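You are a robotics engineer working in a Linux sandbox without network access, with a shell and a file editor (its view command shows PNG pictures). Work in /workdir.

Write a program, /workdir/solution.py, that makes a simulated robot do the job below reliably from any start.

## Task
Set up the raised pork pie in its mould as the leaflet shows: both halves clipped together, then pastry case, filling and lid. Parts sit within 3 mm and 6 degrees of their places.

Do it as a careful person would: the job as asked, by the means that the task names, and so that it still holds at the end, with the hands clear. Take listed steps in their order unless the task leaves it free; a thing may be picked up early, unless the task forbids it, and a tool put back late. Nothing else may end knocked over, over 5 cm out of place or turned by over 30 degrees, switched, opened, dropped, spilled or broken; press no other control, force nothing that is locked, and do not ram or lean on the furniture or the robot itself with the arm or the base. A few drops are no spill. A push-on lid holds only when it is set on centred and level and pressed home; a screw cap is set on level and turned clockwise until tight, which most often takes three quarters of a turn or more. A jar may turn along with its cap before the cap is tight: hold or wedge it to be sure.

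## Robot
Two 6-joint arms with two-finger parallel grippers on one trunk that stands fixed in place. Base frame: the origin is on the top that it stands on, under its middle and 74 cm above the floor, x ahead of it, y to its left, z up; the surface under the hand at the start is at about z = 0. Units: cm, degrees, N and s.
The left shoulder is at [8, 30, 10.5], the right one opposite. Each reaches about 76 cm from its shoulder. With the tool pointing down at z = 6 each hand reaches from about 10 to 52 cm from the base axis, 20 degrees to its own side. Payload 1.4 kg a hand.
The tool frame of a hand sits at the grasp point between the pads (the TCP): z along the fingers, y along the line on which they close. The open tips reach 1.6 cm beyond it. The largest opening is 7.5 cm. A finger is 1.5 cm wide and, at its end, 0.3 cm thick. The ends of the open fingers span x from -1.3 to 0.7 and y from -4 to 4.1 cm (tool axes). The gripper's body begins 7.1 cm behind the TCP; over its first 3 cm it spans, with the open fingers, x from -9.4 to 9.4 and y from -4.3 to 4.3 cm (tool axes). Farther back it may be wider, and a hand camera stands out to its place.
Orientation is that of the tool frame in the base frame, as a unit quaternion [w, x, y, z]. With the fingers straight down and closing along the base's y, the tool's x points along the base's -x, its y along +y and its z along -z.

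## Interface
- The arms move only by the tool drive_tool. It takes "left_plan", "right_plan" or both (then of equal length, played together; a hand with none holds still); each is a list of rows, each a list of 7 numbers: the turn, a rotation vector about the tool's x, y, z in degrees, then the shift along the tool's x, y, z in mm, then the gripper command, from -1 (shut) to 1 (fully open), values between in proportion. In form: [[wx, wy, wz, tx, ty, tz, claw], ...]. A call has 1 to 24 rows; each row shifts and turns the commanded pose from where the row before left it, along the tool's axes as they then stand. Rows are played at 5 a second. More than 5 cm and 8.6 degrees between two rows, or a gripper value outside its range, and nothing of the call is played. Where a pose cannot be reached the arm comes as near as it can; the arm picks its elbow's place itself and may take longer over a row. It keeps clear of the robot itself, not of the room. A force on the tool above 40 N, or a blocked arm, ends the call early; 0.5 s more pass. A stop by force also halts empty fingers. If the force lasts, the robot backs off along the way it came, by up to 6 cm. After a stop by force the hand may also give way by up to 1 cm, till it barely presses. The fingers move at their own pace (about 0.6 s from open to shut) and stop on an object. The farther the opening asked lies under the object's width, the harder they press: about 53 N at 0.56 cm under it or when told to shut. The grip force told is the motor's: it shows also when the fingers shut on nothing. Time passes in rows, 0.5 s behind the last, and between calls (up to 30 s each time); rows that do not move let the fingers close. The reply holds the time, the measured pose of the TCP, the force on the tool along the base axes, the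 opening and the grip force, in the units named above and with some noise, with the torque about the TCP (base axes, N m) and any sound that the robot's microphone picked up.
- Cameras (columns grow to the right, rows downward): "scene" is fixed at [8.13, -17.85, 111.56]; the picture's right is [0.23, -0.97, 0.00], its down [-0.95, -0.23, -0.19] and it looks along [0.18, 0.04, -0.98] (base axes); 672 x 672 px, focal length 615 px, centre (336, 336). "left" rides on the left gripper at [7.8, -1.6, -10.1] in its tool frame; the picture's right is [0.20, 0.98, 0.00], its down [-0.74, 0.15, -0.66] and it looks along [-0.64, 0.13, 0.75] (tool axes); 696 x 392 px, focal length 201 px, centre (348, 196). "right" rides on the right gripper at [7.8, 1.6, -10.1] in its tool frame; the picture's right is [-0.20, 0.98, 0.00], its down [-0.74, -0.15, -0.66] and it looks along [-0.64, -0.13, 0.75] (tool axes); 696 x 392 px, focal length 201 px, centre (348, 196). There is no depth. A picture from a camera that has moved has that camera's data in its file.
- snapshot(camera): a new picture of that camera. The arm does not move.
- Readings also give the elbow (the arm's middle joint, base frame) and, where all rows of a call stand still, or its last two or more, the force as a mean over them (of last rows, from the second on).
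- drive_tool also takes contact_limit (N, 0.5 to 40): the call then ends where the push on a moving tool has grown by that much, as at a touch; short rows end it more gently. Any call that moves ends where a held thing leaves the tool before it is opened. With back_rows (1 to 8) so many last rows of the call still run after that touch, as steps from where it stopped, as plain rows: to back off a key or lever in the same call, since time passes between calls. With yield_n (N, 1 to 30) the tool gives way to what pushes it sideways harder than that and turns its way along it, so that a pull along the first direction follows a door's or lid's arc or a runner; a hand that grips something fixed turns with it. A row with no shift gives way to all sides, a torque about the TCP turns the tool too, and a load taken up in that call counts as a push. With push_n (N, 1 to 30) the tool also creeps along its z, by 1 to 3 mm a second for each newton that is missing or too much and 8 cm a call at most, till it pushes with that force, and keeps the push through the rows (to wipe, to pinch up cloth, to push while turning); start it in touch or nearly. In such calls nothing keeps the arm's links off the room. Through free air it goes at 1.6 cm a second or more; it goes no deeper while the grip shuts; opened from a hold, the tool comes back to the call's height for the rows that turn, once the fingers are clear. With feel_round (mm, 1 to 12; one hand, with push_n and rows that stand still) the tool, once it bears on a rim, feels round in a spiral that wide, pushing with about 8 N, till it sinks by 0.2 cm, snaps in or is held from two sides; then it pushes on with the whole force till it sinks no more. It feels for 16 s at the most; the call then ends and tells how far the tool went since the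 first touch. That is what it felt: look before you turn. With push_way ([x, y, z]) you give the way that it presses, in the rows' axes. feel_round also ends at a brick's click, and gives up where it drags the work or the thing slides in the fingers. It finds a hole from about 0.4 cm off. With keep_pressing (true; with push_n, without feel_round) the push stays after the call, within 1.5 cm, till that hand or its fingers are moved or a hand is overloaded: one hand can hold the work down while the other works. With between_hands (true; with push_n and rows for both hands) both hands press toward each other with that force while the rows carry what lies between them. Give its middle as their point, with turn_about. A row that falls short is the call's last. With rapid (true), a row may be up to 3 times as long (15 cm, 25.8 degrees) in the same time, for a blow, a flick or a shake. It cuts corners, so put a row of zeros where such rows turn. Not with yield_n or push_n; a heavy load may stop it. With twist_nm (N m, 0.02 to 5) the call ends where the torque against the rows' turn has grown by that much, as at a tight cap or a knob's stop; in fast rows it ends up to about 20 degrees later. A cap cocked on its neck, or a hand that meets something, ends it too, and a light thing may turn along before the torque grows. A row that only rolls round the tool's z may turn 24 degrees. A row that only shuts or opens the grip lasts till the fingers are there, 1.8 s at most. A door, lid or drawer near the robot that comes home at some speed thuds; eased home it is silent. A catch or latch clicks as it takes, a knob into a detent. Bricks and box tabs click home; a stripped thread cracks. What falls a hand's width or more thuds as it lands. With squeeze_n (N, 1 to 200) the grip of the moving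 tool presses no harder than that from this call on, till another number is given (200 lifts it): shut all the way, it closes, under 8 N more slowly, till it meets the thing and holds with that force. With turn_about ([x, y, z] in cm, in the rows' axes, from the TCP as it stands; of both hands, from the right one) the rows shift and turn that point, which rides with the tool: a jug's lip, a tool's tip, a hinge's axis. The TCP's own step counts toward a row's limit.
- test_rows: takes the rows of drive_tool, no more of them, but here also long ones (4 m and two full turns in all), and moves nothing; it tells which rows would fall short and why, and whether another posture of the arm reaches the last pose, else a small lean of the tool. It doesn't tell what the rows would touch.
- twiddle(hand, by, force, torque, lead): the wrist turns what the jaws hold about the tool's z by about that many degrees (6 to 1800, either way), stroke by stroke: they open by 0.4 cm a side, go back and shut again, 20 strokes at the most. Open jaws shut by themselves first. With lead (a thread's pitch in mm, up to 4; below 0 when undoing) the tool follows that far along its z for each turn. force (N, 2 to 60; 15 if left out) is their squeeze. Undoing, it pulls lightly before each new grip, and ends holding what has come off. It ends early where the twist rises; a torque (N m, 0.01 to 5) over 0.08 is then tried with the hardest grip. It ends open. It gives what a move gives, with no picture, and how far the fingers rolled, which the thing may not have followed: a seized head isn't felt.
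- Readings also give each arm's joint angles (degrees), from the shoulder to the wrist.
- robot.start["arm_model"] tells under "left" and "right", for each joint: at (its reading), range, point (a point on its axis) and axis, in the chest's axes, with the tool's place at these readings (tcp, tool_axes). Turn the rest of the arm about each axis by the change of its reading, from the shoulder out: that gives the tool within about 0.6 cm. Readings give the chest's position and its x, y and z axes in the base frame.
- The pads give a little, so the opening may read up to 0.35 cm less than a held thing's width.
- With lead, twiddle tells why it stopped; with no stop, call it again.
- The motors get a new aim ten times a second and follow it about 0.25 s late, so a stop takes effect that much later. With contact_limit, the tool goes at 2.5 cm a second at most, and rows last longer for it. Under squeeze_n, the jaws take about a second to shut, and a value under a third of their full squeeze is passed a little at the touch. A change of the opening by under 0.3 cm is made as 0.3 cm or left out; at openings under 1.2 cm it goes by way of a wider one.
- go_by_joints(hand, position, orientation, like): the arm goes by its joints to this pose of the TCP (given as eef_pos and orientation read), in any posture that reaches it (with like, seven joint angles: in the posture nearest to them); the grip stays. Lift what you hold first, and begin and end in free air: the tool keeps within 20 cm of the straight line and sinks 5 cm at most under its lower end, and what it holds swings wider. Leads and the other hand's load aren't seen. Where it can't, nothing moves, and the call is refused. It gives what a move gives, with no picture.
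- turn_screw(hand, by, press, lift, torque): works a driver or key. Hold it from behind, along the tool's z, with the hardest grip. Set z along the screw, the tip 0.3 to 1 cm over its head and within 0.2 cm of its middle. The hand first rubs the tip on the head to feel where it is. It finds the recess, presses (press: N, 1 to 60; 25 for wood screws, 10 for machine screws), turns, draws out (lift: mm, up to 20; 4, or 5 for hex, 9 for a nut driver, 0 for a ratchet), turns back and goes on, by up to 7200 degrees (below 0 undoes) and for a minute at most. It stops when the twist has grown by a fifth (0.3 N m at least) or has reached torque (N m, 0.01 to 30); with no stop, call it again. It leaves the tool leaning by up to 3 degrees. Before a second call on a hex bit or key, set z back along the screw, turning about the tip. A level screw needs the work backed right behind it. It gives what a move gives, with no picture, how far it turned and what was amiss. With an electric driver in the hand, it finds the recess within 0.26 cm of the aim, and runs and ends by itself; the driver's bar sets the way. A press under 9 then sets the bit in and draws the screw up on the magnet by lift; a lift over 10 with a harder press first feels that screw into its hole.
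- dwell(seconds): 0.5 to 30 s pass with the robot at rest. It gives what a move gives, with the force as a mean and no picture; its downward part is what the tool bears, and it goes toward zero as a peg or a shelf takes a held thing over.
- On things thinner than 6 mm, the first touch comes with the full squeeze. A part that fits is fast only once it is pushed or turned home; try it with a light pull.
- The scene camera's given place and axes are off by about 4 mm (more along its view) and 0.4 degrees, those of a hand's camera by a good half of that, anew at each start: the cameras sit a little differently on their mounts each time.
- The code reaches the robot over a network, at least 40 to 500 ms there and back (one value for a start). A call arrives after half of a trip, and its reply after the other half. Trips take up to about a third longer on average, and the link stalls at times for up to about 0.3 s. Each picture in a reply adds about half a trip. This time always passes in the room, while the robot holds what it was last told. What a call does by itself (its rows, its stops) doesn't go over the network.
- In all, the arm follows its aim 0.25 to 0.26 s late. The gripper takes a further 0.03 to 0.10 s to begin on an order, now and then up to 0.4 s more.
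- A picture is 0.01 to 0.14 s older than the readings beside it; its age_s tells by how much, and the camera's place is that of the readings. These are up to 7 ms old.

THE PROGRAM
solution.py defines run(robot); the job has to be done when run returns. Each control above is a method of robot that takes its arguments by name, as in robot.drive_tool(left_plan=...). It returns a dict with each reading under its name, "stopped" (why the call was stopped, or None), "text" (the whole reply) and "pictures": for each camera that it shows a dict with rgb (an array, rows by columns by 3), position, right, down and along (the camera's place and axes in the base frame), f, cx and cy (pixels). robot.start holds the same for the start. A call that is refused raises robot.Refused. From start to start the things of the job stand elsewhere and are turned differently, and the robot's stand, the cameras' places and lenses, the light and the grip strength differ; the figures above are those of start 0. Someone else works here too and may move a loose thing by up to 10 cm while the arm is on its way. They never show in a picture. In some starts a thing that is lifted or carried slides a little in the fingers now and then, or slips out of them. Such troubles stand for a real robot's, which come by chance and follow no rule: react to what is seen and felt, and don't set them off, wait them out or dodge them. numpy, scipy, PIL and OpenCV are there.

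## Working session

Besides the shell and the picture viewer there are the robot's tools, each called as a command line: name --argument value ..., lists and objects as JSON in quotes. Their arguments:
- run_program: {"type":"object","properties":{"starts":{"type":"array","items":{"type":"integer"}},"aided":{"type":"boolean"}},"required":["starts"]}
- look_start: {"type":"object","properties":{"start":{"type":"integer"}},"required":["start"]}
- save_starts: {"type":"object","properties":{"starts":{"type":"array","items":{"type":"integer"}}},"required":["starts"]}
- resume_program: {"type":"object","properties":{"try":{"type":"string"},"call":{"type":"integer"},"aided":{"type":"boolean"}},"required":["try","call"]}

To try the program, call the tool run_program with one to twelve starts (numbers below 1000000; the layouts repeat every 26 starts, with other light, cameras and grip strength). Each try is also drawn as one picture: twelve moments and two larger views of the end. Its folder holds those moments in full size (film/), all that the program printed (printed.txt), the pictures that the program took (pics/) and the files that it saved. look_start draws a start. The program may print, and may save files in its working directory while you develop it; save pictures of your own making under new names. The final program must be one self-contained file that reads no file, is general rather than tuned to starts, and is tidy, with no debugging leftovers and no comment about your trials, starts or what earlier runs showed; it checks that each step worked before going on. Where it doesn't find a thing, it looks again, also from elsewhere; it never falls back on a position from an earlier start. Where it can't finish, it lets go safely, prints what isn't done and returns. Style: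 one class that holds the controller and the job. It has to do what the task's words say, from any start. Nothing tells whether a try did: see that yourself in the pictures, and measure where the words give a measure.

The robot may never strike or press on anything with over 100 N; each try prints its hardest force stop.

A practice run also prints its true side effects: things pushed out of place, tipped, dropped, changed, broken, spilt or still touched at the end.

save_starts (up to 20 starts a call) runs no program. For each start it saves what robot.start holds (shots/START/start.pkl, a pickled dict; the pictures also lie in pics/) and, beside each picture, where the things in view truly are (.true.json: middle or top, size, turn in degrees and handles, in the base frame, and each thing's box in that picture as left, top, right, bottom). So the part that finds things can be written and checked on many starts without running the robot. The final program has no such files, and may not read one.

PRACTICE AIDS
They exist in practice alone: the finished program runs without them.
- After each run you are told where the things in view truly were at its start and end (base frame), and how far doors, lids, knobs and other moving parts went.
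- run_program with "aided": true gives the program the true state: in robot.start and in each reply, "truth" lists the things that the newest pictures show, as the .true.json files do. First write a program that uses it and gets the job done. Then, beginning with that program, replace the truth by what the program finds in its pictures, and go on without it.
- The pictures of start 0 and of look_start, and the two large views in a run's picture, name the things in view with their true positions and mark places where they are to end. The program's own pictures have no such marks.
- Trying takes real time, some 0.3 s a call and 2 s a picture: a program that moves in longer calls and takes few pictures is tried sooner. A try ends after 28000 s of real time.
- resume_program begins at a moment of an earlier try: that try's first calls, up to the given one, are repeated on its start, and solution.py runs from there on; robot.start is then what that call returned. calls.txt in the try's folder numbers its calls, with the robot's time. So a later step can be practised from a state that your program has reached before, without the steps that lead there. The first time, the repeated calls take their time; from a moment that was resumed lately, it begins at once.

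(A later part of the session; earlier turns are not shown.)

View /tmp/v.png

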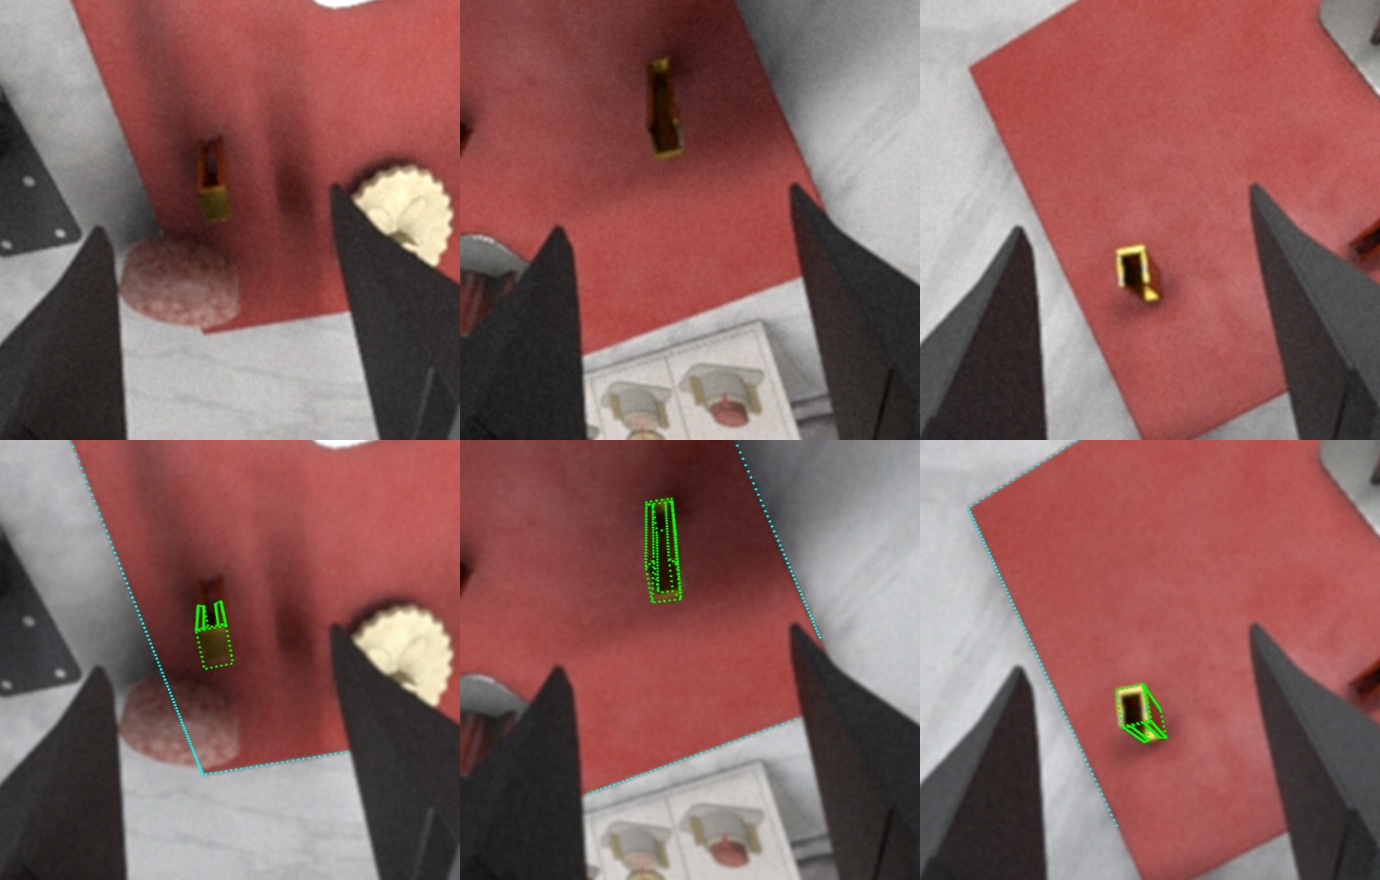

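```bash
cd /workdir && wc -l src/*.py && cat build.sh
```

```text
   224 src/a_geometry.py
   354 src/b_shapes.py
   298 src/c_vision.py
   553 src/d_see.py
   296 src/e_move.py
   238 src/f_plan.py
   473 src/g_job.py
  2436 total
#!/bin/sh
cd /workdir/src && cat [a-z]_*.py > ../dev/pie.py
```

```bash
cd /workdir && cat src/a_geometry.py src/b_shapes.py
```

```text
"""Sets up a raised pork pie: two mould halves, two clips, pastry case, filling and lid.

Things are found by laying the outlines of their shapes on the edges in the pictures. Each
picture from a hand also locates that hand over the red board, which corrects the arm's
readings. Lengths are in cm, angles in degrees, and a pose is a 4 x 4 matrix.
"""
import contextlib
import itertools
import math
from types import SimpleNamespace as Record

import cv2
import numpy as np
from scipy.spatial import ConvexHull
from scipy.spatial.transform import Rotation


# ---------------------------------------------------------------- poses

UP = np.array([0, 0, 1.0])


def rot(vector):
    return cv2.Rodrigues(np.radians(np.asarray(vector, float)))[0]


def rotvec(pose):
    return np.degrees(Rotation.from_matrix(pose[:3, :3]).as_rotvec())


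def frame(position=(0, 0, 0), turn=None):
    pose = np.eye(4)
    pose[:3, 3] = position
    if turn is not None:
        pose[:3, :3] = rot(turn)
    return pose


def spin(x=0, y=0, z=0):
    return frame(turn=(x, y, z))


def shift(x=0, y=0, z=0):
    return frame((x, y, z))


def inv(pose):
    inverse = np.eye(4)
    inverse[:3, :3] = pose[:3, :3].T
    inverse[:3, 3] = -pose[:3, :3].T @ pose[:3, 3]
    return inverse


def apply(pose, points):
    return np.asarray(points) @ pose[:3, :3].T + pose[:3, 3]


def norm(vectors):
    return np.linalg.norm(vectors, axis=-1)


def unit(vectors):
    return vectors / (norm(vectors)[..., None] + 1e-12)


def turned_about(pose, point, turn):
    """The pose turned by a rotation vector of the room about a point of the room."""
    return frame(point, turn) @ frame(-np.asarray(point)) @ pose


def swung(pose, point, start, end):
    """The pose turned about a point, so that one direction of the room goes over into another."""
    axis = np.cross(start, end)
    return turned_about(pose, point, unit(axis) * math.degrees(math.atan2(norm(axis), start @ end)))


def apart(first, second):
    """Distance and angle between two poses."""
    step = inv(first) @ second
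    return norm(step[:3, 3]), norm(rotvec(step))


def heading(pose):
    return math.degrees(math.atan2(pose[1, 0], pose[0, 0]))


def tilt(pose):
    return math.degrees(math.acos(np.clip(pose[2, 2], -1, 1)))


def levelled(pose, height):
    return frame((*pose[:2, 3], height), (0, 0, heading(pose)))


def laid_flat(pose, point):
    """The pose turned about a point till the steepest of its axes is vertical."""
    axis = np.abs(pose[2, :3]).argmax()
    return swung(pose, point, pose[:3, axis] * np.sign(pose[2, axis]), UP)


def is_flat(pose):
    return np.abs(pose[2, :3]).max() > math.cos(math.radians(1.5))


def ramp(value, low, high):
    return np.clip((value - low) / (high - low), 0, 1)


def square_grid(half, step):
    marks = np.arange(-half, half + step / 2, step)
    return np.array([(x, y, 0) for x in marks for y in marks])


def eased(length, pace, braking):
    """Shares of a way, in steps up to `pace` long that grow from a creep and shrink to one."""
    for count in itertools.count(2):
        steps = np.minimum(pace, 0.25 * np.minimum(1.7 ** np.arange(count),
                                                   braking ** np.arange(count)[::-1]))
        if steps.sum() >= length:
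            return np.cumsum(steps) / steps.sum()


# ---------------------------------------------------------------- arms

# Joints: turret, shoulder, elbow, wrist pitch, wrist side, wrist roll.
JOINT_LOW = np.array([-140, -80, 28, -88, -88, -118.0])
JOINT_HIGH = np.array([140, 110, 170, 88, 88, 118.0])
FRICTION = np.array([0.27, 0.5, 0.55, 0.35, 0.3, 0.4])  # how far a joint trails its aim
RUN_UP = 0.6  # a joint that sticks makes no turn shorter than this
SHOULDER, WRIST = [1], [3, 4, 5]
POINTING_DOWN = np.diag([-1.0, 1, -1, 1])


def arm_geometry(start, side):
    model = start['arm_model'][side]
    points = np.array(model['point']) + start['chest position']
    tool = frame(np.array(model['tcp']) + start['chest position'])
    tool[:3, :3] = np.array(model['tool_axes']).T
    roll_axis = np.array(model['axis'][6])
    wrist = points[6] + roll_axis * ((points[5] - points[6]) @ roll_axis)
    upper, fore = points[3] - points[1], points[4] - points[3]
    return Record(foot=np.r_[points[0, :2], points[1, 2]], out=norm((points[1] - points[0])[:2]),
                  upper=norm(upper), fore=norm(fore), link=norm(wrist - points[4]),
                  bend=math.degrees(math.acos(unit(upper) @ unit(fore))) - model['at'][3],
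                  wrist=apply(inv(tool), wrist), stretch=0.0, bias=np.zeros(6))


def joints_for(arm, pose, stretch=0.0):
    """Joint angles for a pose of the tool, with an arm that spans `stretch` more than its model.

    Out of reach, the elbow comes out past its limit.
    """
    x, y, z = (pose[:3, :3] @ arm.wrist + pose[:3, 3] - arm.foot).tolist()
    turret = math.atan2(y, x)
    c, s = math.cos(turret), math.sin(turret)
    radial, sideways, up = (np.array([[c, s, 0], [-s, c, 0], [0, 0, 1]]) @ pose[:3, :3]).tolist()
    pitch = (math.atan2(radial[2], up[2]) + 0.5) % math.tau - 0.5
    c, s = math.cos(pitch), math.sin(pitch)
    side = -math.asin(max(-1, min(1, sideways[2])))
    roll = math.atan2(s * up[1] - c * radial[1], c * radial[0] - s * up[0])
    reach, rise = math.hypot(x, y) - arm.out - arm.link * s, z - arm.link * c
    span = math.hypot(reach, rise) - stretch
    fold = (span ** 2 - arm.upper ** 2 - arm.fore ** 2) / (2 * arm.upper * arm.fore)
    fold = math.acos(max(-1, min(1, fold)))
    shoulder = math.atan2(reach, rise) - math.atan2(
        arm.fore * math.sin(fold), arm.upper + arm.fore * math.cos(fold))
    elbow = fold - math.radians(arm.bend)
    return np.degrees([turret, shoulder, elbow, pitch - shoulder - elbow, side, roll])


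def links_at(arm, joints):
    """Frames of the upper arm, forearm, wrist link and tool."""
    upper = frame(arm.foot, (0, 0, joints[0])) @ frame((arm.out, 0, 0), (0, joints[1], 0))
    fore = upper @ frame((0, 0, arm.upper), (0, joints[2] + arm.bend, 0))
    link = fore @ frame((0, 0, arm.fore), (0, joints[3] - arm.bend, 0))
    wrist = link @ frame((0, 0, arm.link), (joints[4], 0, 0)) @ spin(z=joints[5])
    return upper, fore, link, wrist @ frame(-arm.wrist)


def tool_at(arm, joints):
    return links_at(arm, joints)[-1]


def span_at(arm, joints):
    upper, _, link, _ = links_at(arm, joints)
    return norm((link - upper)[:3, 3])


def slack(arm, pose):
    """How far the joint nearest to a limit is from it at this pose, truly or as it will read."""
    joints = np.array([joints_for(arm, pose), joints_for(arm, pose, arm.stretch) - arm.bias])
    return min((joints - JOINT_LOW).min(), (JOINT_HIGH - joints).min())


def within_reach(arm, pose, margin=3):
    """The pose, leaning away from the arm's foot as far as it takes to reach it."""
    turret = math.radians(joints_for(arm, pose)[0])
    axis = np.array([math.sin(turret), -math.cos(turret), 0])
    best, most = pose, -math.inf
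    for lean in range(0, 46, 3):
        leaning = turned_about(pose, pose[:3, 3], lean * axis)
        spare = slack(arm, leaning)
        if spare > most + 0.5 or spare >= margin:
            best, most = leaning, spare
        if spare >= margin:
            break
    return best


def poses_between(arm, start, end, shares):
    """Poses on the way: the tool swings round the arm's foot and turns as the joints do."""
    ends = []
    for pose in (start, end):
        x, y, z = pose[:3, 3] - arm.foot
        ends.append(np.r_[math.atan2(y, x), math.hypot(x, y), z, joints_for(arm, pose)])
    poses = []
    for share in shares:
        bearing, radius, height, *joints = ends[0] + share * (ends[1] - ends[0])
        pose = tool_at(arm, joints)
        pose[:3, 3] = arm.foot + (radius * math.cos(bearing), radius * math.sin(bearing), height)
        poses.append(within_reach(arm, pose, margin=0))
    return poses


# ---------------------------------------------------------------- shapes

def oval(a, b, z, corners=32):
    angles = np.arange(corners) * math.tau / corners
    return np.c_[a * np.cos(angles), b * np.sin(angles), np.full(corners, z)]


def ovals(*sizes):
    return [oval(*size) for size in sizes]


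def rounded(a, b, z, radius):
    angles = np.radians(np.concatenate([90 * k + np.linspace(0, 90, 5) for k in range(4)]))
    signs = np.repeat([(1, 1), (-1, 1), (-1, -1), (1, -1)], 5, axis=0)
    points = signs * (a - radius, b - radius) + radius * np.c_[np.cos(angles), np.sin(angles)]
    return np.c_[points, np.full(20, z)]


def oblong(x0, x1, y0, y1, z):
    return np.array([(x0, y0, z), (x1, y0, z), (x1, y1, z), (x0, y1, z)], float)


def block(x0, x1, y0, y1, z0, z1):
    return [oblong(x0, x1, y0, y1, z0), oblong(x0, x1, y0, y1, z1)]


def solid(*lofts, crease=35, cue=None, rim_only=False):
    """A mesh of closed pieces, each skinned over a list of rings.

    The cue rates the colours on both sides of an edge in a picture as this thing's border.
    """
    corners, faces = np.zeros((0, 3)), np.zeros((0, 3), int)
    for rings in lofts:
        n, points = len(rings[0]), np.vstack(rings)
        last = len(points) - n
        skin = [(0, i + 1, i) for i in range(1, n - 1)]
        skin += [(last, last + i, last + i + 1) for i in range(1, n - 1)]
        for a in range(last):
            b = a - a % n + (a + 1) % n
            skin += [(a, b, b + n), (a, b + n, a + n)]
        skin = np.array(skin)
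        if np.linalg.det(points[skin]).sum() < 0:
            skin = skin[:, ::-1]
        corners, faces = np.vstack([corners, points]), np.vstack([faces, skin + len(corners)])
    a, b, c = corners[faces].transpose(1, 0, 2)
    normals = unit(np.cross(b - a, c - a))
    neighbours = {}
    for index, face in enumerate(faces.tolist()):
        for i in range(3):
            neighbours.setdefault(tuple(sorted((face[i], face[i - 1]))), []).append(index)
    edges, sides = np.array(list(neighbours)), np.array(list(neighbours.values()))
    flatness = (normals[sides[:, 0]] * normals[sides[:, 1]]).sum(1)
    bent = flatness < 0.99999
    middle = (corners.min(0) + corners.max(0)) / 2
    return Record(corners=corners, faces=faces, normals=normals, levels=(normals * a).sum(1),
                  edges=edges[bent], sides=sides[bent], cue=cue, rim_only=rim_only,
                  sharp=flatness[bent] < math.cos(math.radians(crease)),
                  middle=middle, size=np.ptp(corners, axis=0), radius=norm(corners - middle).max())


def squashed(mesh, axis, ratio):
    stretch = np.eye(3) + (ratio - 1) * np.outer(axis, axis)
    corners = mesh.middle + (mesh.corners - mesh.middle) @ stretch
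    normals = unit(mesh.normals @ np.linalg.inv(stretch))
    levels = (normals * corners[mesh.faces[:, 0]]).sum(1)
    return Record(**{**vars(mesh), 'corners': corners, 'normals': normals, 'levels': levels})


def surface_points(mesh, spacing=0.4):
    points = []
    for a, b, c in mesh.corners[mesh.faces]:
        steps = np.linspace(0, 1, int(max(norm(b - a), norm(c - a)) / spacing * 1.5) + 2)
        u, v = (grid.ravel()[:, None] for grid in np.meshgrid(steps, steps))
        points.append(a + u * (b - a) + u * v * (c - b))
    points = np.vstack(points)
    return points[np.unique(np.round(points / spacing), axis=0, return_index=True)[1]]


def lowest(mesh, pose):
    return apply(pose, mesh.corners)[:, 2].min()


def set_on(mesh, pose, height):
    """The pose, raised or lowered till the lowest corner is at this height."""
    return shift(z=height - lowest(mesh, pose)) @ pose


def redness(colour):
    return (colour[..., 0] - np.maximum(colour[..., 1], colour[..., 2])) / (colour[..., 0] + 12)


def yellowness(colour):
    return (np.minimum(colour[..., 0], colour[..., 1]) - colour[..., 2]) / (colour[..., 0] + 12)


def is_red(colour):
    return ramp(redness(colour), 0.24, 0.36)


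def is_pastry(colour):
    return ramp(yellowness(colour), 0.07, 0.12) * ramp(redness(colour), 0.28, 0.18)


def is_meat(colour):
    red = redness(colour)
    return ramp(red, 0.08, 0.14) * ramp(red, 0.41, 0.33) * ramp(yellowness(colour), 0.12, 0.07)


def is_brass(colour):
    return ramp(yellowness(colour), 0.1, 0.2)


def is_steel(colour):
    return 1 - is_pastry(colour)


def board_border(inside, outside):
    darker = ramp(outside[..., 0] / (inside[..., 0] + 1), 0.85, 0.72)
    return is_red(inside) * np.maximum(1 - is_red(outside), darker)


def plate_border(inside, outside):
    return (1 - is_red(inside)) * (0.3 + 0.7 * is_red(outside))


def meat_border(inside, outside):
    paler = ramp((inside[..., 1] + 8) / (outside[..., 1] + 8), 1.08, 1.3)
    return np.maximum(is_meat(inside) * (1 - 0.7 * is_meat(outside)), paler * is_red(outside))


def finger_border(inside, outside):
    return ramp(inside.max(-1), 110, 80) * ramp(outside.max(-1) - inside.max(-1), 10, 30)


def half_mesh():
    angles = np.linspace(0, math.pi, 21)[1:-1]
    inner = [(6.6, 0), (4.5, 0), *zip(4.5 * np.cos(angles), 3.1 * np.sin(angles))]
    outer = [(6.6, 0.2), (4.7, 0.2), *zip(4.7 * np.cos(angles), 3.3 * np.sin(angles))]
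    inner += [(-4.5, 0), (-6.6, 0)]
    outer += [(-4.7, 0.2), (-6.6, 0.2)]
    return solid([np.array([(*i, 0), (*o, 0), (*o, 5.2), (*i, 5.2)]) for i, o in zip(inner, outer)])


def clip_mesh():
    """A capped channel, open toward -x, whose jaws taper at the foot."""
    outer = [(-0.8, 0.6), (0.8, 0.6), (0.8, -0.6), (-0.8, -0.6)]
    inner = [(-0.8, 0.3, 0.5), (0.5, 0.3, 0.2), (0.5, -0.3, 0.2), (-0.8, -0.3, 0.5)]
    return solid([np.array([i, (*o, 0), (*o, 5.3), (*i[:2], 5.3)]) for i, o in zip(inner, outer)],
                 block(-0.8, 0.8, -0.6, 0.6, 5.3, 5.6))


def lid_mesh():
    """A plug under a fluted disc with a six-sided chimney."""
    def flutes(z):
        dented = np.arange(48)[:, None] % 2
        return np.where(dented, oval(4.32, 2.92, z, 48), oval(4.59, 3.19, z, 48))

    disc = [oval(3.8, 2.4, 0, 48), oval(3.8, 2.4, 0.7, 48), flutes(0.7), flutes(1.3),
            oval(0.5, 0.5, 1.3, 48)]
    chimney = [oval(r, r, z, 6) for r, z in [(0.97, 1.3), (0.97, 2.8), (0.64, 2.8), (0.64, 1.31)]]
    return solid(disc, chimney, crease=80)


def finger_mesh(side, margin=0.0):
    sections = [(1.59 + margin, -0.48, 0.33, 0.31), (1.44, -0.77, 0.57, 0.24),
                (-0.4, -2.24, 0.55, 0.57), (-2, -3.27, 0.67, 0.91), (-4, -4.73, 0.64, 1.82)]
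    if margin:
        sections.append((-7, -9, 1.1, 2))
    return solid([oblong(back - margin, front + margin, 0, side * (thick + margin), z)
                  for z, back, front, thick in sections], cue=finger_border, rim_only=True)


FINGERTIPS = np.array([(-0.6, 0, 1.6), (0.45, 0, 1.6)])
WIDEST = 7.5  # opening of the fingers


def hand_boxes(opening):
    """Low and high corners of boxes that enclose the fingers, body, camera and wrist."""
    boxes = [(-9.9, 1.4, -4.4, 4.4, -12, -6.5), (1.4, 10.2, -4, 4, -13, -7),
             (-9, 0, -4.5, 4.5, -22, -12)]
    for back, thick, z0, z1 in [(-1.1, 0.33, 1, 1.6), (-1.7, 0.45, 0.3, 1), (-2.2, 0.6, -0.4, 0.3),
                                (-3.3, 0.9, -2, -0.4), (-4.8, 1.8, -4, -2), (-7, 2, -5.5, -4),
                                (-9.6, 2, -8, -5.5)]:
        near, far = opening / 2, opening / 2 + thick
        boxes += [(back, 0.65, near, far, z0, z1), (back, 0.65, -far, -near, z0, z1)]
    boxes = np.array(boxes)
    return boxes[:, 0::2], boxes[:, 1::2]


def box_gap(low, high, points):
    """Distance from the nearest point to the nearest box, counted up to 3 cm."""
    points = points[((points > low.min(0) - 3) & (points < high.max(0) + 3)).all(1)][:, None]
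    return norm(np.maximum(0, np.maximum(low - points, points - high))).min(initial=3)


def self_gap(arm, tool):
    """How much nearer the gripper and its camera may come to the arm's upper link or foot."""
    upper = links_at(arm, joints_for(arm, tool))[0]
    low, high = hand_boxes(0)
    spares = []
    for link, length, margins in ((upper, 21, (4.9, 2.2)), (frame(arm.foot), -10.5, (8.2, 3.7))):
        axis = apply(inv(tool) @ link, np.linspace((0, 0, 0), length * UP, 12))
        gaps = norm(np.maximum(0, np.maximum(low[:2] - axis[:, None], axis[:, None] - high[:2])))
        spares.append((gaps - margins).min())
    return min(spares)


def clear_of_itself(arm, pose):
    """The pose, moved out from the arm's foot till the hand is clear of the arm, and in reach."""
    away = frame(unit((pose[:3, 3] - arm.foot) * (1, 1, 0)))
    for _ in range(8):
        if self_gap(arm, pose) < 1:
            pose = away @ pose
    return within_reach(arm, pose)


ON_ITS_SIDE, ON_ITS_BACK = spin(x=90), spin(x=-90)
LEANS = (-10, 0, -20, 10, -30, -45, 20, 32)


def pinches(point, across, depth, width, opening, cost=0, leans=LEANS):
    """Ways to close the fingers along the heading `across`, `depth` deep below a top point."""
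    side_view = np.array([(back + share * (0.57 - back), 0, z) for share in (0, 1)
                          for z in np.arange(1.5, -2, -0.05) for back in [0.8 * z - 1.92]])
    grips = []
    for lean, turn in itertools.product(leans, (-90, 90)):
        tool = POINTING_DOWN @ spin(y=lean)
        x, _, z = apply(tool, side_view).T
        touching = x[z < z.min() + depth]
        tool[:3, 3] = -(touching.min() + touching.max()) / 2, 0, -z.min() - depth
        grips.append(Record(pose=frame(point, (0, 0, across + turn)) @ tool, width=width,
                            opening=opening, cost=cost + ((lean + 8) / 15) ** 2, rest=None))
    return grips


def end_pinches(mesh, depth, x=0.0, rest=ON_ITS_SIDE, stays_lying=False):
    """Ways to take a thing that has fallen over by its top and its foot."""
    length, top = mesh.size[2], apply(rest, mesh.corners)[:, 2].max()
    grips = pinches((x, apply(rest, mesh.middle)[1], top), 90, depth, length,
                    min(length + 2, WIDEST), 20 * stays_lying, LEANS + (40,) * stays_lying)
    for grip in grips:
        grip.pose, grip.rest = inv(rest) @ grip.pose, rest if stays_lying else None
    return grips


def clip_sides(along, leans, stays_lying):
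    """Ways to take a clip, so far along from its foot, as it lies on one of its long faces."""
    grips = []
    for roll, width, height in [(0, 1.2, 1.6), (90, 1.6, 1.2), (180, 1.2, 1.6), (270, 1.6, 1.2)]:
        rest = spin(y=90) @ spin(z=roll)
        for grip in pinches((along, 0, height / 2), 90, height - 0.4, width, width + 1.6,
                            20 * stays_lying, leans):
            grip.pose, grip.rest = inv(rest) @ grip.pose, rest if stays_lying else None
            grips.append(grip)
    return grips


def clip_ends():
    """Ways to take a lying clip that has no room at its sides."""
    grips = [grip for roll, height in zip(range(0, 360, 90), (1.2, 1.6) * 2)
             for grip in end_pinches(CLIP_MESH, height - 0.4, 0, ON_ITS_SIDE @ spin(z=roll), True)]
    for grip in grips:
        grip.cost += 8
    return grips


def half_grips():
    grips = []
    for angle, cost in [(90, 0), (70, 2), (110, 2), (50, 6), (130, 6)]:
        c, s = math.cos(math.radians(angle)), math.sin(math.radians(angle))
        across = math.degrees(math.atan2(s / 3.2, c / 4.6))
        grips += pinches((4.6 * c, 3.2 * s, 5.2), across, 2.2, 0.2, 2.6, cost)
    return grips


def kind(name, mesh, tint, reversible=False, **traits):
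    """What all things of one sort share.

    twins, flips: turns that leave it looking the same; rests: its turns standing and fallen over;
    grips, spare_grips: poses of the tool on it; lying_grips: those to stand it up with;
    turning_grips: those to lay it down elsewhere with; squeeze: their force in N;
    topple: a tilt from which it falls onto its foot;
    mouth, drop: its heights over its place where it enters and where it is let go;
    leeway: how well it has to be lined up; play: the spread of its pose in the fingers;
    tolerance: the misfit in cm and degrees from which it is corrected;
    allowance: what is added to its rating in its place, for edges that are faint there.
    """
    defaults = dict(twins=[np.eye(4), spin(z=180)], tinted=0.8, rests=[np.eye(4)], grips=[],
                    lying_grips=[], spare_grips=[], turning_grips=[], tolerance=(0.25, 4.5),
                    allowance=0.1)
    points = surface_points(mesh)
    return Record(name=name, mesh=mesh, tint=tint, points=points, centre=points.mean(0),
                  flips=[np.eye(4)] + reversible * [shift(z=mesh.size[2]) @ spin(y=180)],
                  **{**defaults, **traits})


BOARD_TOP = 1.5
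BOARD = solid(block(-27.88, 27.88, -13.88, 13.88, 1.49, BOARD_TOP), cue=board_border, rim_only=True)
BOARD_ROUGH = solid(block(-28, 28, -14, 14, 0, BOARD_TOP), rim_only=True,
                    cue=lambda inside, outside: is_red(inside) * (1 - is_red(outside)))
FINGERS = {side: finger_mesh(side) for side in (1, -1)}
FINGER_COVERS = {side: finger_mesh(side, margin=0.15) for side in (1, -1)}
HAND_COVER = solid(block(-9.6, 1.2, -5.6, 5.6, -21, -5.6))
UPPER_ARM = solid(block(-3.3, 3.3, -3.3, 3.3, -3.5, 29))
FOREARM = solid([oblong(x - half, x + half, -wide, wide, z) for x, half, wide, z in [
    (0, 1.2, 4, -3), (-1.6, 4.6, 4.6, 1), (-3.5, 5, 4.8, 5), (-4.5, 3.5, 4, 9), (0, 4, 4.2, 29)]])
FOOT = solid([oval(4.7, 4.7, z, 8) for z in (-10.5, 0)])
FOOT_PLATE = solid(block(-4, 4, -10.4, 10.4, -10.5, -9.5))
POLE = solid([oval(r, r, z, 12) + (x, 0, 0) for x, z, r in [
    (0, 0, 5.5), (0, 6, 5.5), (0, 6.1, 3), (0, 12, 3), (-16.5, 55.5, 3), (-12, 70, 5)]])

PLATE_MESH = solid([rounded(8, 4.5, z, 2) for z in (0.29, 0.3)], cue=plate_border, rim_only=True)
BOSS_MESH = solid(ovals((4.4, 3, 0.3), (4.4, 3, 0.7)), rim_only=True)
HALF_MESH, CLIP_MESH = half_mesh(), clip_mesh()
CASE_MESH = solid(ovals((4.18, 2.78, 0), (4.38, 2.98, 0.2), (4.38, 2.98, 5.6), (4, 2.6, 5.6),
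                        (4, 2.6, 0.6)), crease=50)
FILLING_MESH = solid(ovals((3.09, 1.72, 0), (3.64, 2.27, 0.5), (3.64, 2.27, 3.55),
                           (3.14, 1.77, 4.1)), cue=meat_border, rim_only=True)

BASE = kind('mould base', PLATE_MESH, lambda colour: 1 - is_red(colour))
HALF = kind('mould half', HALF_MESH, is_steel, reversible=True, twins=[np.eye(4)],
            rests=[np.eye(4), ON_ITS_SIDE, ON_ITS_BACK], grips=half_grips(),
            lying_grips=end_pinches(HALF_MESH, 0.9) + [
                grip for x in (-5.3, 5.3) for grip in end_pinches(HALF_MESH, 0.9, x, ON_ITS_BACK)],
            turning_grips=end_pinches(HALF_MESH, 0.9, stays_lying=True),
            squeeze=200, topple=21, mouth=0.5, drop=0.1, play=(0.03, 0.03, 0.04, 2.5, 2, 1))
FLANGE_GRIPS = [grip for x in (-6.1, 6.1) for grip in pinches((x, 0, 5.2), 90, 1.5, 0.4, 2.6)]
CLIP = kind('mould clip', CLIP_MESH, is_brass, twins=[np.eye(4)], tinted=0.3,
            rests=[np.eye(4), ON_ITS_SIDE, spin(y=90)], grips=pinches((0, 0, 5.6), 90, 1.8, 1.2, 3),
            spare_grips=pinches((0, 0, 5.6), 0, 1.8, 1.6, 3, cost=8),
            lying_grips=[grip for grip in clip_sides(4.5, (-37, -32), False)
                         if grip.pose[2, 2] < 0],
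            turning_grips=(clip_sides(2.8, (-10, 5, -25), True) + clip_sides(1.1, (-37, -10), True)
                           + clip_sides(4.5, (-10,), True) + clip_ends()),
            squeeze=200, mouth=5.2, drop=0.25, leeway=0.14, play=(0.03, 0.03, 0.06, 1, 1, 1),
            tolerance=(0.21, 4.5))
CASE = kind('pastry case', CASE_MESH, is_pastry, rests=[np.eye(4), ON_ITS_SIDE],
            grips=pinches((0, 0, 5.6), 90, 1.4, 6, WIDEST), lying_grips=end_pinches(CASE_MESH, 1.6),
            turning_grips=end_pinches(CASE_MESH, 1.6, stays_lying=True),
            squeeze=5, topple=20, mouth=4.9, drop=1.1, leeway=0.1,
            play=(0.3, 0.05, 0.3, 1.5, 2, 3), tolerance=(0.5, 10), allowance=-0.1)
FILLING = kind('pork filling', FILLING_MESH, is_meat, reversible=True,
               rests=[np.eye(4), ON_ITS_SIDE], grips=pinches((0, 0, 4.1), 90, 1.5, 4.54, 6.6),
               spare_grips=pinches((0, 0, 4.1), 0, 1.9, 7.28, WIDEST, cost=8),
               lying_grips=end_pinches(FILLING_MESH, 1.6),
               turning_grips=end_pinches(FILLING_MESH, 1.6, stays_lying=True),
               squeeze=5, topple=28, mouth=5.0, drop=2.6, leeway=0.15,
               play=(0.3, 0.05, 0.3, 1.5, 0.5, 2), tolerance=(0.9, 20), allowance=0.3)
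LID = kind('pastry lid', lid_mesh(), is_pastry,
           grips=[grip for across in (90, 30, 150)
                  for grip in pinches((0, 0, 2.8), across, 1.05, 1.9, 4)],
           squeeze=3, mouth=0.7, drop=0.2, leeway=0.1, play=(0.03, 0.03, 0.06, 1.5, 1.5, 2),
           tolerance=(0.19, 4.5))
```

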